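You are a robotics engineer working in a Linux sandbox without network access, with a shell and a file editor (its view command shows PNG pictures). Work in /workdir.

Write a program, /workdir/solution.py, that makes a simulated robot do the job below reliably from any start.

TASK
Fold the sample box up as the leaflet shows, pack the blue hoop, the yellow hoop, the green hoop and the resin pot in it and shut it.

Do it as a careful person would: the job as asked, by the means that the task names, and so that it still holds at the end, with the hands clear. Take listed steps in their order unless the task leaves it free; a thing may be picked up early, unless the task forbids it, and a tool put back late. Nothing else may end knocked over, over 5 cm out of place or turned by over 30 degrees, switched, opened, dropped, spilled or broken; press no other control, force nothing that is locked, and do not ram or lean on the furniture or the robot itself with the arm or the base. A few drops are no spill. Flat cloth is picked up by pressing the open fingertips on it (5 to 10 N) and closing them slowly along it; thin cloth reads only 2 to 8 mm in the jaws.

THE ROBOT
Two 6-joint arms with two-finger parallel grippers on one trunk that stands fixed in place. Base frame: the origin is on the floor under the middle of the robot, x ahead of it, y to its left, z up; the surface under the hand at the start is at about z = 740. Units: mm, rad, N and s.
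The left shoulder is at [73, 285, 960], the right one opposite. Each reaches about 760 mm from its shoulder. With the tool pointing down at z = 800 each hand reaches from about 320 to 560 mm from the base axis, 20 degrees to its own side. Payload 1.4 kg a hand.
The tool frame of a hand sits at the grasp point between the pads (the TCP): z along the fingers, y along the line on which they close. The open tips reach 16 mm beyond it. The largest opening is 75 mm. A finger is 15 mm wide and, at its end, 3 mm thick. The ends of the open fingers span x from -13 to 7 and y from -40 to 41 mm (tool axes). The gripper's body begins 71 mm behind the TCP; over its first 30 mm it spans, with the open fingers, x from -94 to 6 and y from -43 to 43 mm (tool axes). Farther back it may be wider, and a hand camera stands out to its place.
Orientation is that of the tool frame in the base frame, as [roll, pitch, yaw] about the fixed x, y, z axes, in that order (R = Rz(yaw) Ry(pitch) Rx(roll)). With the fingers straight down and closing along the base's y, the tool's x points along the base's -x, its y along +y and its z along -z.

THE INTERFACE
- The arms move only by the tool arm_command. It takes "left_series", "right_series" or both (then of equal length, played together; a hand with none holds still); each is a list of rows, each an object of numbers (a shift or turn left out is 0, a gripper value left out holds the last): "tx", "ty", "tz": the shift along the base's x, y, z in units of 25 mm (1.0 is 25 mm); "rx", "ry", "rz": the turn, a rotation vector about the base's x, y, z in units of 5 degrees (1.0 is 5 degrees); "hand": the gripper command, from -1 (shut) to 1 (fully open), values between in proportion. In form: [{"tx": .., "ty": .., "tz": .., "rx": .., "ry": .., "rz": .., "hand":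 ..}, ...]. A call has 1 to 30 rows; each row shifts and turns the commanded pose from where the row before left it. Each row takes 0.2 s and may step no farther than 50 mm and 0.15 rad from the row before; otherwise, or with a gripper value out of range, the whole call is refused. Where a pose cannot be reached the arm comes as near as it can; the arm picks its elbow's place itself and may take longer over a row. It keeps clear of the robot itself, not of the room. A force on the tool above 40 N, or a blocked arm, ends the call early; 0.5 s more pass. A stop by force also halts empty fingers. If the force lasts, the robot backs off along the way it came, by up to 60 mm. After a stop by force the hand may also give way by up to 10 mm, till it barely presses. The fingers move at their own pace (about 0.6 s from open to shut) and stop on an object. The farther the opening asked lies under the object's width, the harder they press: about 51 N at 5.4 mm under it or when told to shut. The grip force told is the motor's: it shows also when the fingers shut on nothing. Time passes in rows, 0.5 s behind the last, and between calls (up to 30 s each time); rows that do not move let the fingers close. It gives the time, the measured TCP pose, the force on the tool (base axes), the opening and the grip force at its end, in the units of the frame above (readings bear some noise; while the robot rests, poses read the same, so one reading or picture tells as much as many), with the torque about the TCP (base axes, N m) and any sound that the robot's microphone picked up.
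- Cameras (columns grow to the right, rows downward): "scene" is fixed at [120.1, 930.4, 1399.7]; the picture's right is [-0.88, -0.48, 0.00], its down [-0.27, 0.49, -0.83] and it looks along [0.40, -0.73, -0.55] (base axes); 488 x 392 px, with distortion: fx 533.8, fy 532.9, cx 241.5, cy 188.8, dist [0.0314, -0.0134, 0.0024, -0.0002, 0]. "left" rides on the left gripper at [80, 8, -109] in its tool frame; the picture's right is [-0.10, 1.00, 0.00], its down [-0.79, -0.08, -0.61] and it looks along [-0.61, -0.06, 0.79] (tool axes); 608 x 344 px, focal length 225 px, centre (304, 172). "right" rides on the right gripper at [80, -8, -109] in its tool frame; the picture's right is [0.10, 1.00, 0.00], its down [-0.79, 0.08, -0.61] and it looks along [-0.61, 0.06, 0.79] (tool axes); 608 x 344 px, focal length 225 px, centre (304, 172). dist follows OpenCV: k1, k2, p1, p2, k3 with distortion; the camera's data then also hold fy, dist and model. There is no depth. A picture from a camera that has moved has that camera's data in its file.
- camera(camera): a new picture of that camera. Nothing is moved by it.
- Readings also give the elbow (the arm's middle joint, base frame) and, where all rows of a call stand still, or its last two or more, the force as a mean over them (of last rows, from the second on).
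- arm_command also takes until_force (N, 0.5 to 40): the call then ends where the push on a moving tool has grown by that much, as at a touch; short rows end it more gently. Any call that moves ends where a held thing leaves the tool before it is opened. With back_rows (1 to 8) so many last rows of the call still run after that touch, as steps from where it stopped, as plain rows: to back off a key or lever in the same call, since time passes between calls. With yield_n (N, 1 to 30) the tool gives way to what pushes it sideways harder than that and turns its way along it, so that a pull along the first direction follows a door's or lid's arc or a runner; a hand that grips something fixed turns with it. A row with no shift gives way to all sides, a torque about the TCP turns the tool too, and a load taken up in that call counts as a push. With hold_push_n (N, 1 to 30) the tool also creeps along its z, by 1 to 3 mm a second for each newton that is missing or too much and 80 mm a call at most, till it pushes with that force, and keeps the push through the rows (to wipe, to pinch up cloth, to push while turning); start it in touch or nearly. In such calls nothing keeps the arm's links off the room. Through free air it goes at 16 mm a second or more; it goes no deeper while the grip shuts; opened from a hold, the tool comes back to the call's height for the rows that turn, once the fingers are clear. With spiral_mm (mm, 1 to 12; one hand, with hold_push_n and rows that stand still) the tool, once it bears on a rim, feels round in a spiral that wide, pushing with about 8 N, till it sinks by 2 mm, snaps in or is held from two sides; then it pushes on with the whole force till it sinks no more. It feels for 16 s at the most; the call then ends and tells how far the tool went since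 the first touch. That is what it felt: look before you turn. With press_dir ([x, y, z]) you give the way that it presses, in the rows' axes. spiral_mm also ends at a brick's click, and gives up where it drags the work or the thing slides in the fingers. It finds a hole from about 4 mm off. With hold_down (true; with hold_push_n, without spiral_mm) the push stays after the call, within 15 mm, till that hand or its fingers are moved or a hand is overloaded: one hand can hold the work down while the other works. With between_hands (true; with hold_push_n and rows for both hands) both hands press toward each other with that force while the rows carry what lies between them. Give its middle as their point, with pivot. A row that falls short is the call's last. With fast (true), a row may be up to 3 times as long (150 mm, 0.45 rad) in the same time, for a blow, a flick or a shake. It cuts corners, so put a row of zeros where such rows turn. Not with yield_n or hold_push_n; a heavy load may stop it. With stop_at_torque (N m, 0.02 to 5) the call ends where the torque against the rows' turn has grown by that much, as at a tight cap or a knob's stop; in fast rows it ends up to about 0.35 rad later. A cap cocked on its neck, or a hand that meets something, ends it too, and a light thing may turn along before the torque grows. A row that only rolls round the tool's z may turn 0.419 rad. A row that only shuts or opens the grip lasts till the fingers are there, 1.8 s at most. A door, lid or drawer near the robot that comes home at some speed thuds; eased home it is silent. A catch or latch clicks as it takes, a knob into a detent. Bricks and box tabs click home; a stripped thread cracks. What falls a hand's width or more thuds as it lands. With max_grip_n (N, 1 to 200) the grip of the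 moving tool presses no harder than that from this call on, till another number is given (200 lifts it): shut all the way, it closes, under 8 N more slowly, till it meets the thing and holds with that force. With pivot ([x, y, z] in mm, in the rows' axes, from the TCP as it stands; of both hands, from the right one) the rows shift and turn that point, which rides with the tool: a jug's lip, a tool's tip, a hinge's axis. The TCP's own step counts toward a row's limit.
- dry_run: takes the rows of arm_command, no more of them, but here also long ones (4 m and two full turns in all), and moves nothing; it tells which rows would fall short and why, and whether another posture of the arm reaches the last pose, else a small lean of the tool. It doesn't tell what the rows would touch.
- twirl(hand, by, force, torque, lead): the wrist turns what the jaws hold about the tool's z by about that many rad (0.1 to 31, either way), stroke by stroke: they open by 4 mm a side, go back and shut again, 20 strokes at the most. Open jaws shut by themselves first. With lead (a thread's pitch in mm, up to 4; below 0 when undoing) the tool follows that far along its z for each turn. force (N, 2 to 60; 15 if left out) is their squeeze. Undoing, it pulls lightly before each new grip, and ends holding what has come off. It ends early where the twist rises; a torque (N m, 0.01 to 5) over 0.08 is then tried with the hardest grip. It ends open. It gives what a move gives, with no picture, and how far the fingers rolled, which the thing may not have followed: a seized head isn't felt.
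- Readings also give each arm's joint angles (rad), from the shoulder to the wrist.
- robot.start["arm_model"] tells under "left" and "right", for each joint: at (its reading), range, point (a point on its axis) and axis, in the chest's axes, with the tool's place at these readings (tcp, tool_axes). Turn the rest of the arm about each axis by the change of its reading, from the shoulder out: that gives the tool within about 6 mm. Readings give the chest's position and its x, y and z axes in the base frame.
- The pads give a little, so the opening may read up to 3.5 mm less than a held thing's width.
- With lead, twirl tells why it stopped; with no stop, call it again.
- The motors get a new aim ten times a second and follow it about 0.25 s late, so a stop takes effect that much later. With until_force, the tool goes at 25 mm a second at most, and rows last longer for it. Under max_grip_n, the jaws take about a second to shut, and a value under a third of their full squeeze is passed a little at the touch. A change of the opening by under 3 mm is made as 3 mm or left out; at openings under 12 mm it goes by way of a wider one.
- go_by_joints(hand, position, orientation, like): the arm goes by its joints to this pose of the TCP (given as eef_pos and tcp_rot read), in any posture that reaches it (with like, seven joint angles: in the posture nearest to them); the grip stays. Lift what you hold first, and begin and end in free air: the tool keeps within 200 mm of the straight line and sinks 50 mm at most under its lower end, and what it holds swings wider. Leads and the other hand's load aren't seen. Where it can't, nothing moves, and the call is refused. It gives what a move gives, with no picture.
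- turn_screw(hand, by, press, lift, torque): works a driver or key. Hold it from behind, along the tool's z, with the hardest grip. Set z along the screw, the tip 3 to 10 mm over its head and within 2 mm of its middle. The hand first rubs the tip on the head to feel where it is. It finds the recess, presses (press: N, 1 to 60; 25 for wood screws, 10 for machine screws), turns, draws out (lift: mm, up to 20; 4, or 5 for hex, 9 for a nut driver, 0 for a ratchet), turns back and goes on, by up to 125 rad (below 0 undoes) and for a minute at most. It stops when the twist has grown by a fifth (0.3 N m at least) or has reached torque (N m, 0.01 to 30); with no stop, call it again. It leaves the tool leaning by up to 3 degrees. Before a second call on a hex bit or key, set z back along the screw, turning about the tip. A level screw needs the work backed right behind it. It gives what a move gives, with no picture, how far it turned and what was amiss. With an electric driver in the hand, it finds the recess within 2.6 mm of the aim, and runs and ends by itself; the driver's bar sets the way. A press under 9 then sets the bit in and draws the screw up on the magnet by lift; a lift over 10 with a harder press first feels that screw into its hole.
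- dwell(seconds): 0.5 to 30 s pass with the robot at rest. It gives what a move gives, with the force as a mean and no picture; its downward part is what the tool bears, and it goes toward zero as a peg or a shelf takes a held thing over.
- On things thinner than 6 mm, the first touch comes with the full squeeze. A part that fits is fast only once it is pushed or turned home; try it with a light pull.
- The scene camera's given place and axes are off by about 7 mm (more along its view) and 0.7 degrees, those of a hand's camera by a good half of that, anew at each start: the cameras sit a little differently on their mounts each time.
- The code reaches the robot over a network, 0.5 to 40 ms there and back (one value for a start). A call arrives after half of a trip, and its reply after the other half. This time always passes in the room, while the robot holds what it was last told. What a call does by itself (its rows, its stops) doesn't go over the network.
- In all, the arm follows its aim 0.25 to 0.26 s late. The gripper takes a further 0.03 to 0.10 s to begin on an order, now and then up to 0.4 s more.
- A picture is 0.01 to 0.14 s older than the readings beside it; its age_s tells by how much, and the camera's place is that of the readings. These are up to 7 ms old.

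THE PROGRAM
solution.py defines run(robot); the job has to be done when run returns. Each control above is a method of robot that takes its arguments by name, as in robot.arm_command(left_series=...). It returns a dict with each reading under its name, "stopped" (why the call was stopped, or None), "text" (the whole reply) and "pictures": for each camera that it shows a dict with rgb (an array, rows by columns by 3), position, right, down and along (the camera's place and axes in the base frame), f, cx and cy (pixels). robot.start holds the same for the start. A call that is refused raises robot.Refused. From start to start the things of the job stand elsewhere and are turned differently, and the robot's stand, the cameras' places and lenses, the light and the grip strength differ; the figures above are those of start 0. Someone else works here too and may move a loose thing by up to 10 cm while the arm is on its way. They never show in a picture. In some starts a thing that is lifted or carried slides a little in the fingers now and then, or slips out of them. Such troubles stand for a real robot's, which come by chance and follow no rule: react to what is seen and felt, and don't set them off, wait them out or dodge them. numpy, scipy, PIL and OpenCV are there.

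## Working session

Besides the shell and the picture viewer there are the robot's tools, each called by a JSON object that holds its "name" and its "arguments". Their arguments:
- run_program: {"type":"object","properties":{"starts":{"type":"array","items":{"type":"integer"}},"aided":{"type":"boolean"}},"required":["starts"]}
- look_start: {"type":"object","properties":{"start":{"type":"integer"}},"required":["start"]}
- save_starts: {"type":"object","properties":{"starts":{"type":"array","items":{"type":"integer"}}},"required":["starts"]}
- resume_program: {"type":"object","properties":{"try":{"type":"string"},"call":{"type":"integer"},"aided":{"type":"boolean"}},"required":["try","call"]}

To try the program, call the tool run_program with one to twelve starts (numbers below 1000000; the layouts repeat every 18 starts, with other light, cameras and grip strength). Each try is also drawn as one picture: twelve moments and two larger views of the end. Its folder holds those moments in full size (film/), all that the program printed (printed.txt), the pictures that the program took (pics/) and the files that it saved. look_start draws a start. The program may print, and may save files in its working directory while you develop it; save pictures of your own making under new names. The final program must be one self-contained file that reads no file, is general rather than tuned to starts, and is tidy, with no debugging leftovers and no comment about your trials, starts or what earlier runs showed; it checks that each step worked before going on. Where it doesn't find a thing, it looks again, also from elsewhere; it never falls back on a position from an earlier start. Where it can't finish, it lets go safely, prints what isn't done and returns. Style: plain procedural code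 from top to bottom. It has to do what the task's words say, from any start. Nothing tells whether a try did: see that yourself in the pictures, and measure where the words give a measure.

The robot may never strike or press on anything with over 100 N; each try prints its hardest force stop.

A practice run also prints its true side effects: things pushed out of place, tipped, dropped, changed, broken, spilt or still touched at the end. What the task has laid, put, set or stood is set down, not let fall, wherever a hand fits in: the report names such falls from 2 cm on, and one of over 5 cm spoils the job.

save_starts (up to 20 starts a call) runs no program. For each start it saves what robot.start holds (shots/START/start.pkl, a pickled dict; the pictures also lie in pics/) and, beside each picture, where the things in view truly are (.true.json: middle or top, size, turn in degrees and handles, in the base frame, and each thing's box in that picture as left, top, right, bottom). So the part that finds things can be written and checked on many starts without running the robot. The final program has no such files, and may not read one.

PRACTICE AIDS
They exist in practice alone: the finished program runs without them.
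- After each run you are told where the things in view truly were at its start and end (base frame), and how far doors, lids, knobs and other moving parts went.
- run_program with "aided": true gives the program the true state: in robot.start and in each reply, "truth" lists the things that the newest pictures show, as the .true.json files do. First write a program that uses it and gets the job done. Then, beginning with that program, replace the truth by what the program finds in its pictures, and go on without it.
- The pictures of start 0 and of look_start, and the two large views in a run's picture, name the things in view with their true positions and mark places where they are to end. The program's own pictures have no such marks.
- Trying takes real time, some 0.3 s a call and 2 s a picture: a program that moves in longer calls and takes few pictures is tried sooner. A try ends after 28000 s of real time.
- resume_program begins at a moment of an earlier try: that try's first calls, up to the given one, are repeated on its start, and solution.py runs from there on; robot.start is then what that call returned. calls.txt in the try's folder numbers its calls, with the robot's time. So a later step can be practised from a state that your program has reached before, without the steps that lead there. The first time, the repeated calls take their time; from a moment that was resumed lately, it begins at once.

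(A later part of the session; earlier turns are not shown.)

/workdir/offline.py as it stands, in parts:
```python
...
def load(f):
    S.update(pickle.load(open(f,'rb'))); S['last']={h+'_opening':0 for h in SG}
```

```bash
cd /workdir; sed -n 300,580p prim2.py
```

```text
    go(h,[(edge(a0),R,-e*H)]+[(edge(t),R,-e*H) for t in np.arange(76,a0+4,-8)[::-1]],step=3,say=True)
    go(h,[face(t) for t in np.arange(goal,89,-11)[::-1]],step=4,say=True)
    go(h,[(face(t)[0]+UP*3,R) for t in (135,110,85) if t<goal]+[(O+35*e+UP*40,R),(O+35*e+UP*75,R)],step=8)
def crease(name,goal,spots,rolls=(36,40,40)):
    out=[]
    for h in SG:
        R,X=sweepplan(h,name); c=S['cost']; H=holdplan(OTHER[h],spots,[X]); out.append((c+S['cost'],h,R,H))
    c,h,R,H=min(out,key=lambda x:x[0]); g=OTHER[h]
    how,X=liftplan(h,name,[body(g)],max(rolls),7); lift(h,name,how,rolls); look(h); a0=angle(name) if name in S['truth'] else 13
    O,e,L,ray=panel(name); goto(h,O+(L+12)*e,R); hold(g,*H)
    sweep(h,name,R,goal,a0); letgo(g); park(g); look(h); park(h)
def resync(h,p):
    call('go_by_joints',hand=h,position=list(p),orientation=[np.pi,0,np.pi]); S['cmd'][h]=(A(*p),Rot.from_euler('xyz',[np.pi,0,np.pi]).as_matrix()); S['aim'][h]=now(h); S['dir'][h]=np.zeros(6); S['bias'][h]=np.zeros(6); S['F'][h]=ZERO
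def arc(L,X,a0,goal,top):
    """rows of (panel angle, roll of the hand, opening) that fold a panel, the inner tip standing X inside its crease"""
    out=[]; t=max(-2.6,min(a0-58,25))
    for a in np.arange(a0,goal+.1,1.):
        c,s=np.cos(a*D),np.sin(a*D); x,z=X+L*c,L*s-1.4; tip=np.degrees(np.arctan2(.68*L*s-1.4*c-1.4,X+.68*L*c+1.4*s))
        if a==a0: depth=z*np.cos(t*D)-x*np.sin(t*D)
        stick=np.degrees(np.arctan2(z,x)-np.arcsin(min(1,depth/np.hypot(x,z))))
        if stick>top and a-top<55: break
        t=min(top,max(t,stick) if a<100 else np.clip(tip,t-1,t+1)); edge=x*np.cos(t*D)+z*np.sin(t*D)
        if edge<3: break
        out.append((a,t,edge+1.4*np.sin((a-t)*D) if a<90+t else (X*s+1.4*(1+c))/np.sin((a-t)*D)))
    return np.array(out)
def compass(h,name,how,X,a0,goal,top=38):
    O,e,L,ray=panel(name); I=O-X*e+UP*1.4; F=-UP*20; way=arc(L,X,a0,goal,top); t0=way[0,1]; wide=min(75,way[0,2]+9)
    def at_(o,t,z=0): J=I+UP*(z+2*np.sin(max(t,0)*D)); return span(J,J+o*ray(t),*how)
    goto(h,*at_(wide,t0),wide); look(h,False)
    P,R=at_(wide,t0); go(h,[(P-R[:,2]*45,R)],free=True); I[2]+=touch(h,P,R); go(h,[(*at_(wide,t0),F*.8)]); log=[]; off=0
    if a0<45:
        go(h,[(*at_(way[0,2]+2,t0),F*.8)],hand=25/37.5-1,max_grip_n=10); off=setopen(h,25,max_grip_n=10)[h+'_opening']-way[0,2]; log=[round(off,1)]
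    s=np.r_[0,np.cumsum(np.maximum(abs(np.diff(way[:,1]))/np.where(way[1:,1]<3,1.2,3.5),abs(np.diff(way[:,2]))/3.1))]
    pts=np.array([np.interp(np.linspace(0,s[-1],int(s[-1])+2),s,w) for w in way.T]).T
    for part in np.array_split(pts,max(3,len(pts)//6)):
        bite=lambda a,t:np.interp(a-t,(50,65),(1,0))
        r=go(h,[(*at_(o+off*bite(a,t),t),F,o+(off-3)*bite(a,t)) for a,t,o in part],step=9,max_grip_n=10 if part[0,0]-part[0,1]<55 else 22); a,t,o=part[-1]
        if bite(a,t)==1: off=r[h+'_opening']-o
        log+=[f"[{a:.0f} o{o:.0f}/{r[h+'_opening']:.0f} g{r[h+'_grip_force']:.0f} F{r[h+'_wrist_force'][2]:.0f} {angle(name) if name in S['truth'] else -1:.0f}]"]
    print(name,'X',X,*log,r['stopped'] or ''); rest=.583*(way[-1,0]-14.6)+3
    back=[p for p in pts[::-1] if p[0]>rest]; a,t,o=back[-1]; o+=off*bite(a,t)
    go(h,[(*at_(o+off*bite(a,t),t),F*.7,o+off*bite(a,t)) for a,t,o in back],step=9,max_grip_n=200)
    o=min(75,o+8); P,R=at_(o,t); go(h,[(P,R,F*.3,o),(P-R[:,2]*5,R),(P-R[:,2]*50,R)],step=12)
    return rest
def fold(h,name,goal):
    L=panel(name)[2]; a=0; how,X=liftplan(h,name,[body(OTHER[h])],38,20)
    for k in range(5):
        X=7 if a<10 else min(L+8,68-L*np.cos(a*D)); want=compass(h,name,how,round(X),a,goal); look(h,False); a=angle(name) if name in S['truth'] else want; print('rest',round(want),a,S['truth']['sample box']['centre'])
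        if want>.583*(goal-16)+3: break
def uz(t): return A(np.cos(t*D),0,np.sin(t*D))
def lidpoint(lam,s,d=0,b=None):
    b=np.interp(lam,(0,45,79,110,137,161,180),(0,28,49,65,77.5,85,90)) if b is None else b
    return A(69,0,1.4)+48.4*uz(b)+s*uz(lam)+d*uz(lam+90)
def across(s,lam,t): return ry(-t*D)@ex(A(lam*D,0,0))@np.array([np.cross(A(s,0,0),-UP),A(s,0,0),-UP]).T
def choose(h,opts,make,cost,avoid=(),o=0):
    ways=[make(*k) for k in opts]
    i,X,c=best(h,A(*[[w[0] for w in x] for x in ways]),A(*[[w[1] for w in x] for x in ways]),A(*[cost(*k) for k in opts]),avoid,o); print(opts[i],S['pick'])
    return opts[i],ways[i],X
def shut(h,g):
    horn=lambda s,lam,v:[(A(-62.5,v,50.7+z),across(s,lam,30)) for z in (3.5,40)]
    k,(low,high),Y=choose(g,[(s,lam,v) for s in (1,-1) for lam in range(-30,31,10) for v in (-25,0,25)],horn,lambda s,lam,v:abs(lam)*.3+abs(v)*.2,o=5)
    raise_=lambda s,lam:[(lidpoint(a,128,13,.55*a),across(s,lam,np.interp(a,(0,75),(-5,42)))) for a in range(0,76,15)]
    k,way,X=choose(h,[(s,lam) for s in (1,-1) for lam in range(-20,21,10)],raise_,lambda s,lam:abs(lam)*.3,[Y],30)
    def over(s,lam,v):
        out=[]
        for a in (20,35,50,65,80,95,110,125,140,150,158,164,170,176,180):
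            R=across(s,lam,np.interp(a,(20,110,180),(-32,-24,-18))); z=R[:,2]; m=uz(a+90)
            P=lidpoint(a,128,-1.4)+20*z+A(support(R,A(-1,0,0))+6,0,0) if a<75 else lidpoint(a,106,-1.4)-m*support(R,m)
            out.append((P+A(0,v,0),R))
        return out
    k,sw,X=choose(h,[(s,lam,v) for s in (1,-1) for lam in range(-30,31,10) for v in (-30,0,30)],over,lambda s,lam,v:abs(lam)*.3+abs(v)*.1,[Y])
    P,R=way[0]; goto(h,P,R,30,90); look(h,False)
    goto(g,*low,5,90); print(touch(g,*low)); go(g,[(at(g)[0],low[1],-UP*14)])
    go(h,[(P+UP*40,R),(P,R)],free=True); print(setopen(h,0,max_grip_n=15)[h+'_opening'])
    go(h,way[1:],step=15,say=True); go(h,way[4:1:-1],step=15); P,R=way[2]; go(h,[(P,R,ZERO,30),(P,R),(P-R[:,2]*50,R)],max_grip_n=200,say=True)
    P,R=sw[0]; travel(h,W(*P+A(25,0,70)),S['B'][1]@R,0); go(h,[(P+A(25,0,0),R)],free=True); save('under')
    for i,j in ((0,4),(4,7),(7,9),(9,10),(10,11),(11,12),(12,13)):
        go(h,sw[i:j],step=12 if j<9 else 5); pic('scene'); print(at(h)[0]-aim(h)[0],end=' '); fine('back wall','lid','lid flap','left lid wing','right lid wing')
        if j in (10,12): pic(g)
    save('entered'); go(g,[(low[0]+A(0,0,5),low[1]),(high[0]-A(25,0,0),high[1])])
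    go(h,sw[13:],step=4,say=True)
    for f in (10,20): r=go(h,[(*sw[-1],-UP*f)]); print(sounds(r)); pic('scene'); fine('back wall','lid','lid flap','left lid wing','right lid wing')
    letgo(h,120); call('dwell',seconds=2); pic('scene'); pic(g); fine('back wall','lid','lid flap','left lid wing','right lid wing')
def duo(ways,**kw):
    B=S['B'][1]; f=lambda way:[(W(*w[0]),B@w[1],B@(w[2] if len(w)>2 else ZERO),*w[3:]) for w in way]
    return both(f(ways['left']),f(ways['right']),say=False,**kw)
def lidstate(*a): pic('scene'); print(*a,*[f"{''.join(w[0] for w in n.split())}={angle(n)}" for n in ('back wall','lid','lid flap','left lid wing','right lid wing') if n in S['truth']],S['truth']['sample box']['centre'],S['truth']['sample box']['yaw'],S['truth']['sample box'].get('tilt'))
def along(s,t): return ry(-t*D)@np.array([np.cross(A(0,s,0),-UP),A(0,s,0),-UP]).T
def shut(h,g):
    horn=lambda s,lam,v:[(A(u,v,z),across(s,lam,35)) for u,z in ((-64,54.2),(-85,85),(-50,82),(-53,57))]
    k,hw,Y=choose(g,[(s,lam,v) for s in (1,-1) for lam in range(-30,31,10) for v in (-25,0,25)],horn,lambda s,lam,v:abs(lam)*.3+abs(v)*.2,o=0)
    raise_=lambda s,side,t0,t1:[(lidpoint(a,76,22,.7*a)+A(0,side*81.7,0),along(s,np.interp(a,(0,75),(t0,t1)))) for a in range(0,76,15)]
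    k,way,X=choose(h,[(s,side,t0,t1) for s in (1,-1) for side in (1,-1) for t0 in (-30,-15,0) for t1 in (15,30,45)],raise_,lambda s,side,t0,t1:(75-t1+t0)*.3,[Y],30)
    def over(s,lam,v):
        out=[]
        for a in (20,35,50,65,80,95,110,125,138,152,157,162,167,172,176,180):
            R=across(s,lam,np.interp(a,(20,110,180),(-32,-24,-18))); z=R[:,2]; m=uz(a+90); b=min(90,.68*a)
            P=lidpoint(a,128,-1.4,b)+20*z+A(support(R,A(-1,0,0))+6,0,0) if a<75 else lidpoint(a,100,-1.4,b)-m*support(R,m)
            out.append((P+A(0,v,0),R))
        return out
    k,sw,X=choose(h,[(s,lam,v) for s in (1,-1) for lam in range(-30,31,10) for v in (-30,0,30)],over,lambda s,lam,v:abs(lam)*.3+abs(v)*.1,[Y])
    P,R=way[0]; goto(h,P-R[:,2]*50,R,30,90); look(h,False)
    goto(g,*hw[0],0,90); print(touch(g,*hw[0])); go(g,[(at(g)[0],hw[0][1],-UP*22)])
    go(h,[(P-R[:,2]*45,R),(P,R)],free=True); print(setopen(h,0,max_grip_n=10)[h+'_opening'])
    go(h,way[1:],step=15); lidstate('top'); go(h,way[4:1:-1],step=15); P,R=aim(h); go(h,[(P,R,ZERO,30),(P,R),(P-R[:,2]*50,R)],max_grip_n=200); lidstate('rest')
    P,R=sw[0]; go(h,[(aim(h)[0]*[1,1,0]+UP*165,aim(h)[1])]); travel(h,W(*P+A(25,0,90)),S['B'][1]@R,0); go(h,[(P+A(25,0,0),R)],free=True); save('under')
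    go(h,sw[:9],step=12); lidstate(138); save('over'); tuck(h,g,hw,sw)
def tuck(h,g,hw,sw):
    R=hw[0][1]; go(g,[(at(g)[0]+UP*4,R),hw[1]],step=10); go(h,sw[9:10],step=8); lidstate(152)
    go(g,hw[2:3],step=6); lidstate('pushed'); pic(g)
    duo({h:sw[10:13],g:[(hw[2][0]+(hw[3][0]-hw[2][0])*k/3,R) for k in (1,2,3)]},step=6); lidstate(167); pic(g)
    go(g,[(hw[3][0]+A(-25,0,8),R),(hw[3][0]+A(-45,0,40),R)]); lidstate('out')
    go(h,sw[13:],step=4); lidstate(180)
    for f in (8,18): r=go(h,[(*sw[-1],-UP*f)]); lidstate(f,sounds(r))
    letgo(h,120); call('dwell',seconds=2); pic(g); lidstate('end')
def shut(h,g):
    horn=lambda s,lam,v:[(A(u,v,z),across(s,lam,t)) for u,z,t in ((-66,33,0),(-85,85,35),(-50,82,35),(-53,57,35))]
    k,hw,Y=choose(g,[(s,lam,v) for s in (1,-1) for lam in range(-30,31,10) for v in (-25,0,25)],horn,lambda s,lam,v:abs(lam)*.3+abs(v)*.2,o=10)
    raise_=lambda s,side,t0,t1:[(lidpoint(a,76,22,.7*a)+A(0,side*81.7,0),along(s,np.interp(a,(0,75),(t0,t1)))) for a in range(0,76,15)]
    k,way,X=choose(h,[(s,side,t0,t1) for s in (1,-1) for side in (1,-1) for t0 in (-30,-15,0) for t1 in (0,15,30,45)],raise_,lambda s,side,t0,t1:(75-t1+t0)*.3,[Y],30)
    def over(s,lam,v):
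        out=[]
        for a in (20,35,50,65,80,95,110,125,138,152,157,162,167,172,176,180):
            R=across(s,lam,np.interp(a,(20,110,180),(-32,-24,-18))); z=R[:,2]; m=uz(a+90)
            P=lidpoint(a,128,-1.4)+20*z+A(support(R,A(-1,0,0))+6,0,0) if a<75 else lidpoint(a,96,-1.4)-m*support(R,m)
            out.append((P+A(0,v,0),R))
        return out
    k,sw,X=choose(h,[(s,lam,v) for s in (1,-1) for lam in range(-30,31,10) for v in (-30,0,30)],over,lambda s,lam,v:abs(lam)*.3+abs(v)*.1,[spheres(g,*hw[3])])
    P,R=way[0]; goto(h,P-R[:,2]*50,R,30,90); look(h,False)
    goto(g,*hw[0],36,90); go(g,hw[:1],free=True); print(setopen(g,0,max_grip_n=12)[g+'_opening'])
    go(h,[(P-R[:,2]*45,R),(P,R)],free=True); print(setopen(h,0,max_grip_n=10)[h+'_opening'])
    go(h,way[1:],step=15); lidstate('top'); go(h,way[4:1:-1],step=15); P,R=aim(h); go(h,[(P,R,ZERO,30),(P,R),(P-R[:,2]*50,R)],max_grip_n=200); lidstate('rest')
    P,R=sw[0]; go(h,[(aim(h)[0]*[1,1,0]+UP*165,aim(h)[1])]); travel(h,W(*P+A(25,0,90)),S['B'][1]@R,0); go(h,[(P+A(25,0,0),R)],free=True); save('under')
    go(h,sw[:7],step=12); lidstate(110); save('over'); tuck(h,g,hw,sw)
def tuck(h,g,hw,sw):
    P,R=hw[0]; setopen(g,30,max_grip_n=200); go(g,[(P+UP*30,R),(*hw[1],ZERO,0)],step=15); lidstate('free'); R=hw[1][1]
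    go(h,sw[7:10],step=8); lidstate(152)
    go(g,hw[2:3],step=6); lidstate('pushed'); pic(g)
    duo({h:sw[10:13],g:[(hw[2][0]+(hw[3][0]-hw[2][0])*k/3,R) for k in (1,2,3)]},step=6); lidstate(167); pic(g)
    go(g,[(hw[3][0]+A(-25,0,8),R),(hw[3][0]+A(-45,0,40),R)]); lidstate('out')
    go(h,sw[13:],step=4); lidstate(180)
    for f in (8,18): r=go(h,[(*sw[-1],-UP*f)]); lidstate(f,sounds(r))
    letgo(h,120); call('dwell',seconds=2); pic(g); lidstate('end')
def lidpoint(lam,s,d=0):
    return A(69,0,1.4)+48.4*uz(np.interp(lam,(0,65,104),(0,50,90)))+s*uz(lam)+d*uz(lam+90)
def shut(h,g):
    horn=lambda s,lam,v:[(A(u,v,z),across(s,lam,45)) for u,z in ((-56,49),(-88,85),(-50,82),(-53,56))]
    k,hw,Y=choose(g,[(s,lam,v) for s in (1,-1) for lam in range(-30,31,10) for v in (-25,0,25)],horn,lambda s,lam,v:abs(lam)*.3+abs(v)*.2,o=0)
    raise_=lambda s,lam,t:[(lidpoint(a,128,18),across(s,lam,np.interp(a,(0,55),(-5,t)))) for a in range(0,56,11)]
    k,way,X=choose(h,[(s,lam,t) for s in (1,-1) for lam in range(-20,21,10) for t in (30,40,50)],raise_,lambda s,lam,t:abs(lam)*.3+(50-t)*.5,[Y],30)
    def over(s,lam,v):
        out=[]
        for a in (15,30,47,65,80,95,110,125,140,152,157,162,167,172,176,180):
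            R=across(s,lam,np.interp(a,(20,110,180),(-32,-24,-18))); z=R[:,2]; m=uz(a+90)
            P=lidpoint(a,128,-1.4)+20*z+A(support(R,A(-1,0,0))+5,0,0) if a<75 else lidpoint(a,104,-1.4)-m*support(R,m)
            out.append((P+A(0,v,0),R))
        return out
    k,sw,X=choose(h,[(s,lam,v) for s in (1,-1) for lam in range(-30,31,10) for v in (-30,0,30)],over,lambda s,lam,v:abs(lam)*.3+abs(v)*.1,[Y])
    P,R=way[0]; goto(h,P-R[:,2]*50,R,30,90); look(h,False)
    goto(g,*hw[0],0,90); print(touch(g,*hw[0])); go(g,[(at(g)[0],hw[0][1],-UP*14)])
    go(h,[(P-R[:,2]*45,R),(P,R)],free=True); print(setopen(h,0,max_grip_n=10)[h+'_opening'])
    go(h,way[1:],step=15); lidstate('top'); go(h,way[4:1:-1],step=15); P,R=aim(h); go(h,[(P,R,ZERO,30),(P,R),(P-R[:,2]*50,R)],max_grip_n=200); lidstate('rest')
    P,R=sw[0]; travel(h,W(*P+A(25,0,110)),S['B'][1]@R,0); go(h,[(P+A(25,0,0),R)],free=True); save('under')
    go(h,sw[:7],step=12); lidstate(110);go(h,sw[7:9],step=12); lidstate(140); save('over'); tuck(h,g,hw,sw)
def tuck(h,g,hw,sw):
    R=hw[0][1]; go(g,[(at(g)[0]+UP*5,R),(hw[0][0]+A(-20,0,22),R),hw[1]],step=10); lidstate('free')
    go(h,sw[9:10],step=8); lidstate(152)
    go(g,hw[2:3],step=6); lidstate('pushed'); pic(g)
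    duo({h:sw[10:13],g:[(hw[2][0]+(hw[3][0]-hw[2][0])*k/3,R) for k in (1,2,3)]},step=6); lidstate(167); pic(g)
    go(g,[(hw[3][0]+A(-25,0,8),R),(hw[3][0]+A(-45,0,40),R)]); lidstate('out')
    go(h,sw[13:],step=4); lidstate(180)
    for f in (8,18): r=go(h,[(*sw[-1],-UP*f)]); lidstate(f,sounds(r))
    letgo(h,120); call('dwell',seconds=2); pic(g); lidstate('end')
def shut(h,g,phi=60):
    def horn(s,lam,v):
        R=across(s,lam,45); out=[(A(-56,v,49),R)]
        for a,f,y,back in ((152,phi,27,12),(152,phi,27,0),(152,80,26,0),(152,106,26,0),(157,105,25,0),(162,105,24,0),(167,104,22,0)):
            m=uz(a+f+90); out.append((lidpoint(a,128+back)+y/np.sin(f*D)*uz(a+f)-m*(1.4+support(R,m))+A(0,v,0),R))
        return out
    k,hw,Y=choose(g,[(s,lam,v) for s in (1,-1) for lam in range(-30,31,10) for v in (-25,0,25)],horn,lambda s,lam,v:abs(lam)*.3+abs(v)*.2,o=0)
    raise_=lambda s,lam,top:[(lidpoint(a,128)+18*uz(a+phi),across(s,lam,a+phi-90)) for a in np.linspace(0,top,6)]
    k,way,X=choose(h,[(s,lam,top) for s in (1,-1) for lam in range(-20,21,10) for top in (70,80,90)],raise_,lambda s,lam,top:abs(lam)*.3+(90-top),[Y],30)
    def over(s,lam,v):
        out=[]
        for a in (12,30,47,65,80,95,110,125,140,152,157,162,167,172,176,180):
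            R=across(s,lam,np.interp(a,(20,110,180),(-32,-26,-20))); z=R[:,2]; m=uz(a+90)
            P=lidpoint(a,128,-1.4)+20*z+A(support(R,A(-1,0,0))+5,0,0) if a<75 else lidpoint(a,np.interp(a,(95,140),(104,75)),-1.4)-m*support(R,m)
            out.append((P+A(0,v,0),R))
        return out
    k,sw,X=choose(h,[(s,lam,v) for s in (1,-1) for lam in range(-30,31,10) for v in (-30,0,30)],over,lambda s,lam,v:abs(lam)*.3+abs(v)*.1,[Y])
    if phi<0: return hw,sw
    P,R=way[0]; goto(h,P-R[:,2]*50,R,30,90); look(h,False)
    goto(g,*hw[0],0,90); print(touch(g,*hw[0])); go(g,[(at(g)[0],hw[0][1],-UP*14)])
    go(h,[(P-R[:,2]*45,R),(P,R)],free=True); print(setopen(h,0,max_grip_n=10)[h+'_opening'])
    go(h,way[1:],step=15); lidstate('top'); go(h,way[4:1:-1],step=15); print(aim(h)[0]); P,R=aim(h); go(h,[(P,R,ZERO,30),(P,R),(P-R[:,2]*50,R)],max_grip_n=200); lidstate('rest')
    P,R=sw[0]; travel(h,W(*P+A(25,0,110)),S['B'][1]@R,0); go(h,[(P+A(25,0,0),R)],free=True); save('under')
    go(h,sw[:7],step=12); lidstate(110);go(h,sw[7:9],step=12); lidstate(140); S['ways']=hw,sw; save('over'); tuck(h,g,hw,sw)
def tuck(h,g,hw,sw):
    R=hw[0][1]; go(g,[(at(g)[0]+UP*5,R),(hw[0][0]+A(-35,0,25),R),(hw[1][0]+A(-15,0,0),R)],step=10); lidstate('free')
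    go(h,sw[9:10],step=8); lidstate(152)
    go(g,hw[1:4],step=5); lidstate('80'); go(g,hw[4:5],step=5); lidstate('pushed'); pic(g)
    duo({h:sw[10:13],g:hw[5:]},step=6); lidstate(167); pic(g)
    go(g,[(hw[-1][0]+A(-25,0,8),R),(hw[-1][0]+A(-45,0,40),R)],step=8); lidstate('out')
    go(h,sw[13:],step=4); lidstate(180)
    for f in (10,): r=go(h,[(*sw[-1],-UP*f)]); lidstate(f,sounds(r))
    letgo(h,120); lidstate('off'); call('dwell',seconds=10); pic(g); lidstate('end')

def compass(h,name,how,X,a0,goal,top=38):
    O,e,L,ray=panel(name); I=O-X*e+UP*1.4; way=arc(L,X,a0,goal,top); t0=way[0,1]; wide=min(75,way[0,2]+9)
    def at_(o,t,N=0):
        J=I+UP*2*np.sin(max(t,0)*D); P,R=span(J,J+o*ray(t),*how); return P,R,np.r_[-UP*N,np.cross(J-P,-UP*N)*np.interp(t,(-2,4),(.3,1))]
    goto(h,*at_(wide,t0)[:2],wide); look(h,False)
    P,R,_=at_(wide,t0); go(h,[(P-R[:,2]*45,R)],free=True); I[2]+=touch(h,P,R); go(h,[at_(wide,t0,16)]); log=[]; off=0
    if a0<45:
        go(h,[at_(way[0,2]+2,t0,16)],hand=25/37.5-1,max_grip_n=10); off=setopen(h,25,max_grip_n=10)[h+'_opening']-way[0,2]; log=[round(off,1)]
    s=np.r_[0,np.cumsum(np.maximum(abs(np.diff(way[:,1]))/np.where(way[1:,1]<3,1.2,3.5),abs(np.diff(way[:,2]))/3.1))]
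    pts=np.array([np.interp(np.linspace(0,s[-1],int(s[-1])+2),s,w) for w in way.T]).T
    for part in np.array_split(pts,max(3,len(pts)//6)):
        bite=lambda a,t:np.interp(a-t,(50,65),(1,0))
        r=go(h,[(*at_(o+off*bite(a,t),t,22),o+(off-3)*bite(a,t)) for a,t,o in part],step=9,max_grip_n=10 if part[0,0]-part[0,1]<55 else 22); a,t,o=part[-1]
        if bite(a,t)==1: off=r[h+'_opening']-o
        log+=[f"[{a:.0f} t{t:.0f}/{deg(abs(at(h)[1][2,1])):.0f} o{o:.0f}/{r[h+'_opening']:.0f} g{r[h+'_grip_force']:.0f} F{r[h+'_wrist_force'][2]:.0f} {angle(name) if name in S['truth'] else -1:.0f}]"]
    print(name,'X',X,*log,r['stopped'] or ''); rest=.583*(way[-1,0]-14.6)
    back=[p for p in pts[::-1] if p[0]>rest+3]; a,t,o=back[-1]; o+=off*bite(a,t)
    go(h,[(*at_(o+off*bite(a,t),t,14),o+off*bite(a,t)) for a,t,o in back],step=9,max_grip_n=200)
    o=min(75,o+8); P,R,F=at_(o,t,6); go(h,[(P,R,F,o),(P-R[:,2]*5,R),(P-R[:,2]*50,R)],step=12)
    return rest
def fold(h,name,goal,a=0):
    L=panel(name)[2]; how,X=liftplan(h,name,[body(OTHER[h])],38,20)
    for k in range(6):
        X=7 if a<10 else min(L+8,68-L*np.cos(a*D)); want=compass(h,name,how,round(X),a,goal if a>30 else min(goal,82)); look(h,False); a=angle(name) if name in S['truth'] else want; print('rest',round(want),a,S['truth']['sample box']['centre'])
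        if a>.583*(goal-14.6)-4: break
def tuck(h,g,hw,sw,phi=54):
    R=hw[0][1]; v=hw[0][0][1]
    def flap(a,f,y,back=0):
        m=uz(a+f+90); return lidpoint(a,128+back)+y/np.sin(f*D)*uz(a+f)-m*(1.4+support(R,m))+A(0,v,0),R,uz(25)*(f-phi)*.065
    push=[flap(152,f,26) for f in (phi,70,85,100,116)]; down=[flap(157,115,24),flap(162,114,22),flap(167,112,20)]
    go(g,[(at(g)[0]+UP*5,R),(hw[0][0]+A(-35,0,25),R),flap(152,phi,27,25)],step=10); lidstate('free')
    go(h,sw[9:10],step=8); go(g,push[:1],step=8); lidstate(152)
    duo({h:[(*sw[9],-w[2]) for w in push[1:]],g:push[1:]},step=12); lidstate('pushed'); pic(g)
    duo({h:[(*a,-w[2]) for a,w in zip(sw[10:13],down)],g:down},step=12); lidstate(167); pic(g)
    P=down[-1][0]; duo({h:[sw[12]]*3,g:[(P+A(-9,0,1),R),(P+A(-18,0,3),R),(P+A(-45,0,35),R)]},step=12); lidstate('out')
    go(h,sw[13:],step=4); lidstate(180)
    for f in (10,): r=go(h,[(*sw[-1],-UP*f)]); lidstate(f,sounds(r))
    letgo(h,120); lidstate('off'); call('dwell',seconds=10); pic(g); lidstate('end')
def tuck(h,g,hw,sw,phi=54):
    R=hw[0][1]; v=hw[0][0][1]; Q=sw[9][1]
    def flap(a,f,back=0):
        m=uz(a+f+90); return lidpoint(a,128)+27*uz(a+f)-m*(1.4+back+support(R,m))+A(0,v,0),R,uz(a-180)*(f-phi)*.04
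    go(g,[(at(g)[0]+UP*5,R),(hw[0][0]+A(-35,0,25),R),(flap(150,phi,10)[0]+A(-25,0,0),R)],step=10); lidstate('free')
    go(h,sw[9:10],step=8); go(g,[flap(150,phi,10),flap(152,phi+5),flap(156,phi+8)],step=6); lidstate(156)
    stop=A(70.4+support(Q,A(-1,0,0)),sw[9][0][1],39)
    go(h,[(sw[9][0]+UP*8,Q),(A(92,stop[1],75),Q),(stop+A(12,0,0),Q)]); go(h,[(stop-A(2,0,0),Q)],step=4); lidstate('stop')
    push=[flap(156,f) for f in (70,80,90,100,112)]; down=[flap(160,110),flap(163,108),flap(166,106)]
    pic(g)
    for w in push: duo({h:[(stop-A(2,0,0),Q,-w[2])],g:[w]},step=12); lidstate(w[0],at(g)[0],at(h)[0]); pic(g)
    return
    duo({h:[(stop-A(2,0,0),Q,-w[2]) for w in down],g:down},step=12); lidstate(166); pic(g)
    P=down[-1][0]; duo({h:[(stop-A(2,0,0),Q)]*3,g:[(P+A(-9,0,1),R),(P+A(-18,0,3),R),(P+A(-45,0,35),R)]},step=12); lidstate('out')
    go(h,[(stop+A(12,0,0),Q),(A(92,stop[1],85),Q),(sw[9][0]+UP*8,Q)]); lidstate('alone')
    go(h,sw[11:],step=5); lidstate(180)
    for f in (10,): r=go(h,[(*sw[-1],-UP*f)]); lidstate(f,sounds(r))
    letgo(h,120); lidstate('off'); call('dwell',seconds=10); pic(g); lidstate('end')
def tuck(h,g,hw,sw,phi=54):
    R=hw[0][1]; v=hw[0][0][1]; Q=sw[9][1]; o=32; y=R[:,1]*np.sign(R[2,1])
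    def flap(a,f,back=0):
        m=uz(a+f+90); return lidpoint(a,128)+26*uz(a+f)-m*(1.4+back)+y*(o/2+.5)+A(0,v,0),R,uz(a-180)*(f-phi)*.04
    go(g,[(at(g)[0]+UP*5,R),(hw[0][0]+A(-40,0,25),R),(flap(150,phi,10)[0]+A(-25,0,0),R,ZERO,o)],step=10,max_grip_n=200); lidstate('free')
    go(h,sw[9:10],step=8); go(g,[flap(150,phi,10),flap(152,phi+5),flap(156,phi+8)],step=6); lidstate(156)
    stop=A(70.4+support(Q,A(-1,0,0)),sw[9][0][1],42)
    go(h,[(sw[9][0]+UP*8,Q),(A(92,stop[1],75),Q),(stop+A(12,0,0),Q)]); go(h,[(stop-A(2,0,0),Q)],step=4); lidstate('stop'); pic(g)
    push=[flap(156,f) for f in (70,80,90,100,112)]; down=[flap(160,110),flap(163,108),flap(166,106)]
    duo({h:[(stop-A(2,0,0),Q,-w[2]) for w in push],g:push},step=12); lidstate('pushed'); pic(g)
    duo({h:[(stop-A(2,0,0),Q,-w[2]) for w in down],g:down},step=12); lidstate(166); pic(g)
    P=down[-1][0]; duo({h:[(stop-A(2,0,0),Q)]*3,g:[(P+A(-9,0,2),R),(P+A(-18,0,6),R),(P+A(-45,0,35),R)]},step=12); lidstate('out')
    go(h,[(stop+A(12,0,0),Q),(A(92,stop[1],85),Q),(sw[9][0]+UP*8,Q)]); lidstate('alone')
    go(h,sw[11:],step=5); lidstate(180)
    for f in (10,): r=go(h,[(*sw[-1],-UP*f)]); lidstate(f,sounds(r))
    letgo(h,120); lidstate('off'); call('dwell',seconds=10); pic(g); lidstate('end')
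```

```bash
cd /workdir; for f in dev.py t3.py t6.py t7.py sheet.py solution.py; do echo "--- $f"; cat $f; done; cat half.txt
```

```text
--- dev.py
import numpy as np, cv2, pickle, json
from scipy.spatial.transform import Rotation as Rot
def ray(p,uv):
    uv=np.atleast_2d(np.array(uv,float))
    K=np.array([[p['f'],0,p['cx']],[0,p.get('fy',p['f']),p['cy']],[0,0,1]])
    n=cv2.undistortPoints(uv[:,None],K,np.array(p.get('dist',np.zeros(5)),float))[:,0]
    return n[:,:1]*np.array(p['right'])+n[:,1:]*np.array(p['down'])+np.array(p['along'])
def hit(p,uv,z=740):
    r=ray(p,uv); o=np.array(p['position'])
    return o+r*((z-o[2])/r[:,2:3])
def start(i): return pickle.load(open(f'/workdir/shots/{i}/start.pkl','rb'))
def truth(i):
    T={}
    for c in ['scene','left','right']:
        for t in json.load(open(f'/workdir/shots/{i}/pics/000_{c}.true.json'))['things']: T[t['name']]=t
    return T
def topview(p,x0,x1,y0,y1,s,z=740):
    X,Y=np.meshgrid(np.arange(x1,x0,-s),np.arange(y1,y0,-s),indexing='ij')
    P=np.stack([X,Y,np.full_like(X,z)],-1).reshape(-1,3)-np.array(p['position'])
    C=P@np.array([p['right'],p['down'],p['along']]).T
    n=C[:,:2]/C[:,2:]
    k=np.array(p.get('dist',np.zeros(5)));r2=(n**2).sum(1,keepdims=True)
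    x,y=n[:,:1],n[:,1:]
    n=n*(1+k[0]*r2+k[1]*r2**2)+np.hstack([2*k[2]*x*y+k[3]*(r2+2*x*x),k[2]*(r2+2*y*y)+2*k[3]*x*y])
    u=(n[:,0]*p['f']+p['cx']);v=(n[:,1]*p.get('fy',p['f'])+p['cy'])
    u[C[:,2]<=0]=-9
    return cv2.remap(p['rgb'],u.reshape(X.shape).astype('f4'),v.reshape(X.shape).astype('f4'),cv2.INTER_CUBIC)
--- t3.py
from dev import *
from kin import *
from lib import rv,ex,D
import glob,sys
from scipy.ndimage import map_coordinates
HALF=np.array([(-171.5,0),(-171.5,30),(-174,31),(-174,64),(-171.5,65),(-171.5,81.5),(-117,81.5),(-117,88),(-124,88),(-124,121),(-103,133),(-67,133),(-67,135),(67,135),(67,133),(101,133),(120,121),(120,88),(124,85),(130,98),(145,110),(162,118),(218,118),(232,82),(245,82),(245,77),(284,65),(284,0)])
try: HALF=np.loadtxt('half.txt')
except Exception: pass
OUT=np.vstack([HALF,(HALF*[1,-1])[::-1][1:]])
def samples(step=5):
    P=[];N=[]
    for a,b in zip(OUT[:-1],OUT[1:]):
        L=np.linalg.norm(b-a)
        if L<9: continue
        n=int(L/step); t=(b-a)/L
        for s in np.linspace(2,L-2,n): P.append(np.r_[a+t*s,2.8]); N.append([-t[1],t[0],0])
    return np.array(P),np.array(N)
P,N=samples()
def proj(p,Rc,tc,X):
    C=(X-tc)@Rc; return C[:,:2]/C[:,2:]*p['f']+[p['cx'],p['cy']],C
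def fit(p,Rc,tc):
    im=p['rgb'].astype('f4'); ch=cv2.GaussianBlur(im[...,0]-im[...,2],(0,0),.7); br=cv2.GaussianBlur(im.max(2),(0,0),1)
    for w in (30,30,20,20,12,8,5,3,3,3):
        uv,C=proj(p,Rc,tc,P); n=proj(p,Rc,tc,P+np.c_[N[:,1],-N[:,0],N[:,2]])[0]-uv; n=np.c_[-n[:,1],n[:,0]]; n/=np.linalg.norm(n,axis=1)[:,None]
        n*=np.sign(((proj(p,Rc,tc,P+N)[0]-uv)*n).sum(1))[:,None]
        s=np.arange(-w-5,w+5.1,.5); Q=uv[:,None]+n[:,None]*s[:,None]
        c=map_coordinates(ch,[Q[...,1],Q[...,0]],order=1,cval=np.nan); b=map_coordinates(br,[Q[...,1],Q[...,0]],order=1,cval=0)
        g=np.nan_to_num(c[:,8:-12]-c[:,12:-8])*(b[:,20:]>100)*(c[:,:-20]>20)
        k=g.argmax(1); i=np.arange(len(k)); ok=(g[i,k]>12)&(k>0)&(k<g.shape[1]-1)&(C[:,2]>20)
        kk=np.clip(k,1,g.shape[1]-2); a_,b_,c_=g[i,kk-1],g[i,kk],g[i,kk+1]
        d=s[10:-10][k]+.25*(a_-c_)/np.minimum(a_-2*b_+c_,-1e-3)
        tgt=((uv*n).sum(1)+d)[ok]
        for _ in range(4):
            def res(x): return (proj(p,ex(x[:3])@Rc,tc+x[3:],P[ok])[0]*n[ok]).sum(1)-tgt
            r=res(np.zeros(6)); J=np.array([(res(e*1e-4)-r)/1e-4 for e in np.eye(6)]).T
            W=1/(1+(r/(w/5))**2)
            x=-np.linalg.solve((J.T*W)@J+np.diag([1e3]*3+[.01]*3)*w/3,(J.T*W)@r)
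            Rc=ex(x[:3])@Rc; tc=tc+x[3:]
    return Rc,tc,np.median(abs(r)),ok.sum()
if __name__=='__main__':
  out={}; acc=0; wt=0
  for d,c,yaw in (('runs/004_start0',[375.2,17,740],9.8),('runs/004_start14',[459,78,740],-1.6)):
    B=rz(yaw*D)
    for f in sorted(glob.glob(d+'/[lr]*.pkl')):
        p=pickle.load(open(f,'rb')); R0=np.array([p['right'],p['down'],p['along']]).T
        Rc,tc,e,n=fit(p,B.T@R0,B.T@(p['position']-c))
        R1=B@Rc; t1=B@tc+c; h=f.split('/')[-1][:-6]
        tcp=np.array(p['last'][h+'_eef_pos']); tt=t1+R1@R0.T@(tcp-p['position'])
        print(f[5:],round(e,2),n,'rot',rv(R1@R0.T)/D,'tool',rv(R0.T@R1)/D,'tcp',tt-tcp)
        out[f]=(R1,t1,e,n)
        if e<.45 and n>100:
            q=dict(p,position=tc,right=Rc[:,0],down=Rc[:,1],along=Rc[:,2])
            im=np.rot90(topview(q,-190,300,-150,150,.3,2.8),-1).astype('f4')
            U,V=np.meshgrid(np.arange(300,-190,-.3)[::-1],np.arange(150,-150,-.3)); dd=(U-tc[0])**2+(V-tc[1])**2+tc[2]**2
            w=cv2.erode((cv2.blur(im.max(2),(15,15))>85).astype('u1'),np.ones((31,31)))*(tc[2]/dd**1.5*1e4)**2
            acc=acc+im*w[...,None]; wt=wt+w
  pickle.dump(out,open('fits.pkl','wb'))
  im=np.clip(acc/(wt[...,None]+1e-12),0,255).astype('u1')[:,:,::-1].copy(); cv2.imwrite('v/mosaic.png',im)
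  for u in range(-180,300,10): cv2.line(im,(round((u+190)/.3),0),(round((u+190)/.3),20 if u%50==0 else 8),(0,0,255))
  for v in range(-150,150,10): cv2.line(im,(0,round((150-v)/.3)),(20 if v%50==0 else 8,round((150-v)/.3)),(0,0,255))
  for q in OUT: cv2.circle(im,(round((q[0]+190)/.3),round((150-q[1])/.3)),2,(0,0,255),-1)
  cv2.imwrite('v/a.png',im)
--- t6.py
from dev import *
from lib import *
np.set_printoptions(precision=2)
def tips(rgb,boxes):
    out=[]
    for x0,x1 in boxes:
        g=cv2.resize(rgb[125:185,x0:x1].max(2).astype('f4'),None,fx=4,fy=4,interpolation=cv2.INTER_LINEAR)
        dark=np.percentile(g[-20:],8); bg=np.median(g[:20])
        m=(g<(dark+min(bg,140))/2).astype('u1'); m=cv2.morphologyEx(m,cv2.MORPH_OPEN,np.ones((7,7)))
        n,l,st,_=cv2.connectedComponentsWithStats(m); k=1+st[1:,4].argmax(); ys,xs=np.nonzero(l==k); y=ys.min()
        out.append([(xs[ys<y+14].mean()+.5)/4-.5+x0,y/4-.5+125])
    return np.array(out)
MR={'left':np.array([[-.097,.995,0],[-.787,-.077,-.612],[-.609,-.06,.791]]).T}; MR['right']=MR['left']*[[-1,1,1],[1,-1,-1],[-1,1,1]]
for h in SG:
    A=[]
    for i in range(18):
        p=start(i)['pictures'][h]
        try: A.append(tips(p['rgb'],((215,275),(335,395))).ravel())
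        except Exception: pass
    A=np.array(A); m=np.median(A,0); A=A[abs(A-m).max(1)<12]; m=A.mean(0); print(h,len(A),m,A.std(0),(A[:,2]-A[:,0]).std())
    o=np.array([80,-7.8*SG[h],-109])
    for uv in m.reshape(2,2):
        r=MR[h]@[(uv[0]-304)/225,(uv[1]-172)/225,1]; print('   tip',o+r*(16+109)/r[2])
    for d,i in (('004_start0',0),('004_start14',14)):
        T=np.array([tips(pickle.load(open(f'runs/{d}/{h}{k:02d}.pkl','rb'))['rgb'],((275,335),))[0] for k in range(16)])
        print('   shut',np.median(T,0),'open',tips(start(i)['pictures'][h]['rgb'],((215,275),(335,395))).ravel())
--- t7.py
from lib import *
from scipy.optimize import least_squares
import t6
F=pickle.load(open('fits.pkl','rb')); np.set_printoptions(precision=2)
from dev import start
for d,i in (('004_start0',0),('004_start14',14)):
  cal={}
  for h in SG:
    data=[(pic_q(h,pickle.load(open(f,'rb'))),F[f][0],F[f][1]) for f in sorted(F) if f'{d}/{h}' in f]
    uv=t6.tips(start(i)['pictures'][h]['rgb'],((215,275),(335,395)))
    def res(x):
        out=[]
        for q,R1,t1 in data:
            tc,Rc=true_cam(h,q,x); X=t1+R1@[0,0,150]
            out.append(np.r_[rv(R1@Rc.T)/D/.3,(Rc@R1.T@(X-t1)+tc-X)/1.])
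        C=(np.array([[6.5,-39.4,16],[6.5,39.4,16]])-MT[h]-x[12:15])@ex(x[9:12]*D)@MR[h]
        e=C[:,:2]/C[:,2:]*225+[304,172]-uv
        return np.r_[np.ravel(out),x/np.r_[[3]*6,[15]*3,[.5]*3,[4]*3],e.ravel()/.4]
    s=least_squares(res,np.zeros(15),loss='soft_l1',f_scale=2); r=s.fun[:-19].reshape(-1,6)
    print(d,h,s.x,np.median(abs(r),0)*1.48,s.fun[-4:]*.4); cal[h]=s.x
  pickle.dump(cal,open(f'cal{i}.pkl','wb'))
--- sheet.py
import sys,glob,cv2,numpy as np
d=sorted(glob.glob(f'/workdir/runs/{sys.argv[1]}*'))[0]; cols=int(sys.argv[2]); ims=[]
for n in sys.argv[3:]:
    f=sorted(glob.glob(f'{d}/pics/*{n}*.png'))[0]; im=cv2.imread(f)
    im=cv2.resize(im[60:258,138:488],(608,344),interpolation=cv2.INTER_CUBIC) if 'scene' in f else im[::-1,::-1]
    im=(255*(im/255)**.75).astype('u1'); cv2.putText(im,f.split('/')[-1][:-4],(5,20),0,.7,(0,0,255),2); ims.append(im)
while len(ims)%cols: ims.append(ims[0]*0)
cv2.imwrite('/workdir/v/a.png',np.vstack([np.hstack(ims[r:r+cols]) for r in range(0,len(ims),cols)]))
--- solution.py
import sys; sys.path.insert(0,'/workdir')
from prim2 import *
def run(robot):
    init(robot,state='/workdir/runs/061_start0/over.pkl')
    tuck('left','right',*S['ways'])
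-1.713000000000000114e+02 0.000000000000000000e+00
-1.713000000000000114e+02 2.900000000000000000e+01
-1.743000000000000114e+02 3.100000000000000000e+01
-1.743000000000000114e+02 6.400000000000000000e+01
-1.713000000000000114e+02 6.600000000000000000e+01
-1.713000000000000114e+02 8.070000000000000284e+01
-1.240000000000000000e+02 8.350000000000000000e+01
-1.210000000000000000e+02 8.350000000000000000e+01
-1.210000000000000000e+02 9.000000000000000000e+01
-1.260000000000000000e+02 9.000000000000000000e+01
-1.260000000000000000e+02 1.225000000000000000e+02
-1.045000000000000000e+02 1.330000000000000000e+02
-6.700000000000000000e+01 1.330000000000000000e+02
-6.700000000000000000e+01 1.350000000000000000e+02
6.700000000000000000e+01 1.350000000000000000e+02
6.700000000000000000e+01 1.330000000000000000e+02
1.010000000000000000e+02 1.330000000000000000e+02
1.207000000000000028e+02 1.225000000000000000e+02
1.207000000000000028e+02 9.000000000000000000e+01
1.240000000000000000e+02 8.300000000000000000e+01
1.255000000000000000e+02 9.200000000000000000e+01
1.300000000000000000e+02 9.850000000000000000e+01
1.450000000000000000e+02 1.105000000000000000e+02
1.660000000000000000e+02 1.220000000000000000e+02
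2.225000000000000000e+02 1.220000000000000000e+02
2.375000000000000000e+02 8.300000000000000000e+01
2.454000000000000057e+02 8.300000000000000000e+01
2.454000000000000057e+02 7.700000000000000000e+01
2.841999999999999886e+02 6.500000000000000000e+01
2.841999999999999886e+02 0.000000000000000000e+00
```

```bash
cd /workdir; ls shots/0 shots/0/pics; python3 -c "
import json
t=json.load(open('shots/0/pics/000_scene.true.json'))
for x in t['things']: print(x)
"; cat runs/065_start0/calls.txt | tail -8; ls runs/065_start0 runs/065_start0/pics | head -30; du -sh runs; df -h . | tail -1
```

```text
shots/0:
pics
start.pkl

shots/0/pics:
000_left.json
000_left.png
000_left.true.json
000_right.json
000_right.png
000_right.true.json
000_scene.json
000_scene.png
000_scene.true.json
{'name': 'sample box', 'centre': [375.0, 17.0, 741.0], 'size': [173.0, 138.0, 3.0], 'yaw': -80.0, 'tilt': 0, 'foot_top_z': [740.0, 743.0], 'box': [303, 174, 383, 233]}
{'name': 'blue hoop', 'centre': [428.0, -212.0, 758.0], 'size': [40.0, 40.0, 20.0], 'yaw': 169.0, 'tilt': 0, 'foot_top_z': [748.0, 768.0], 'box': [349, 135, 366, 150]}
{'name': 'sample box inside', 'top': [377.0, 17.0, 743.0], 'size': [146.0, 101.0], 'yaw': -80.0}
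{'name': 'yellow hoop', 'centre': [350.0, -197.0, 758.0], 'size': [32.0, 32.0, 20.0], 'yaw': 169.0, 'tilt': 0, 'foot_top_z': [748.0, 768.0], 'box': [380, 146, 395, 160]}
{'name': 'green hoop', 'centre': [413.0, -295.0, 758.0], 'size': [32.0, 32.0, 20.0], 'yaw': 169.0, 'tilt': 0, 'foot_top_z': [748.0, 768.0], 'box': [367, 124, 381, 136]}
{'name': 'resin pot', 'centre': [334.0, -280.0, 759.0], 'size': [40.0, 40.0, 22.0], 'yaw': 169.0, 'tilt': 0, 'foot_top_z': [748.0, 770.0], 'box': [395, 132, 413, 147]}
{'name': 'sample box front wall', 'centre': [283.0, 1.0, 741.0], 'moves': 'turns', 'axis': [-0.17, 0.99, 0.0], 'pivot': [307.0, 5.0, 741.0], 'now': -0.0, 'shut_open': [90.0, 0.0], 'box': [372, 186, 407, 239]}
{'name': 'sample box wall top', 'centre': [256.0, -3.0, 741.0], 'moves': 'turns', 'axis': [-0.17, 0.99, 0.0], 'pivot': [260.0, -3.0, 741.0], 'now': -0.0, 'shut_open': [90.0, 0.0], 'box': [397, 191, 409, 239]}
{'name': 'sample box inner wall', 'centre': [230.0, -8.0, 741.0], 'handles': [[214.0, -11.0, 741.0]], 'moves': 'turns', 'axis': [-0.17, 0.99, 0.0], 'pivot': [253.0, -4.0, 741.0], 'now': -0.0, 'shut_open': [90.0, 0.0], 'box': [401, 191, 432, 243]}
{'name': 'sample box left front ear', 'centre': [263.0, 110.0, 741.0], 'handles': [[242.0, 97.0, 741.0]], 'moves': 'turns', 'axis': [-0.17, 0.99, 0.0], 'pivot': [292.0, 116.0, 741.0], 'now': -0.0, 'shut_open': [90.0, 0.0], 'box': [367, 233, 402, 253]}
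{'name': 'sample box right front ear', 'centre': [300.0, -108.0, 741.0], 'handles': [[277.0, -108.0, 741.0]], 'moves': 'turns', 'axis': [-0.17, 0.99, 0.0], 'pivot': [329.0, -104.0, 741.0], 'now': -0.0, 'shut_open': [90.0, 0.0], 'box': [382, 175, 412, 191]}
{'name': 'sample board', 'centre': [381.0, -246.0, 744.0], 'size': [160.0, 170.0, 8.0], 'yaw': 169.0, 'tilt': 0, 'foot_top_z': [740.0, 748.0], 'box': [334, 123, 425, 172]}
{'name': 'sample box left side', 'centre': [357.0, 126.0, 741.0], 'moves': 'turns', 'axis': [0.99, 0.17, 0.0], 'pivot': [361.0, 102.0, 741.0], 'now': 0.0, 'shut_open': [90.0, 0.0], 'box': [298, 217, 371, 248]}
{'name': 'sample box right side', 'centre': [394.0, -92.0, 741.0], 'moves': 'turns', 'axis': [-0.99, -0.17, 0.0], 'pivot': [390.0, -68.0, 741.0], 'now': 0.0, 'shut_open': [90.0, 0.0], 'box': [323, 164, 385, 186]}
{'name': 'sample box back wall', 'centre': [467.0, 33.0, 741.0], 'moves': 'turns', 'axis': [0.17, -0.99, 0.0], 'pivot': [443.0, 29.0, 741.0], 'now': -0.0, 'shut_open': [90.0, 0.0], 'box': [279, 170, 321, 218]}
{'name': 'sample box left back ear', 'centre': [448.0, 141.0, 741.0], 'handles': [[470.0, 135.0, 741.0]], 'moves': 'turns', 'axis': [0.17, -0.99, 0.0], 'pivot': [421.0, 138.0, 741.0], 'now': 0.0, 'shut_open': [90.0, 0.0], 'box': [272, 212, 303, 231]}
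537 893.0 s arm_command
538 893.0 s camera
539 894.2 s arm_command
540 895.3 s arm_command
541 895.3 s camera
542 905.9 s dwell
543 905.9 s camera
544 905.9 s camera
runs/065_start0:
calls.txt
film
film.png
pics
printed.txt
solution.py

runs/065_start0/pics:
587_scene.json
587_scene.png
589_scene.json
589_scene.png
592_scene.json
592_scene.png
595_scene.json
595_scene.png
596_right.json
596_right.png
598_scene.json
598_scene.png
599_right.json
599_right.png
601_scene.json
601_scene.png
602_right.json
602_right.png
604_scene.json
604_scene.png
606_scene.json
493M	runs
/dev/vda        252G  1.9G   80G   3% /
```

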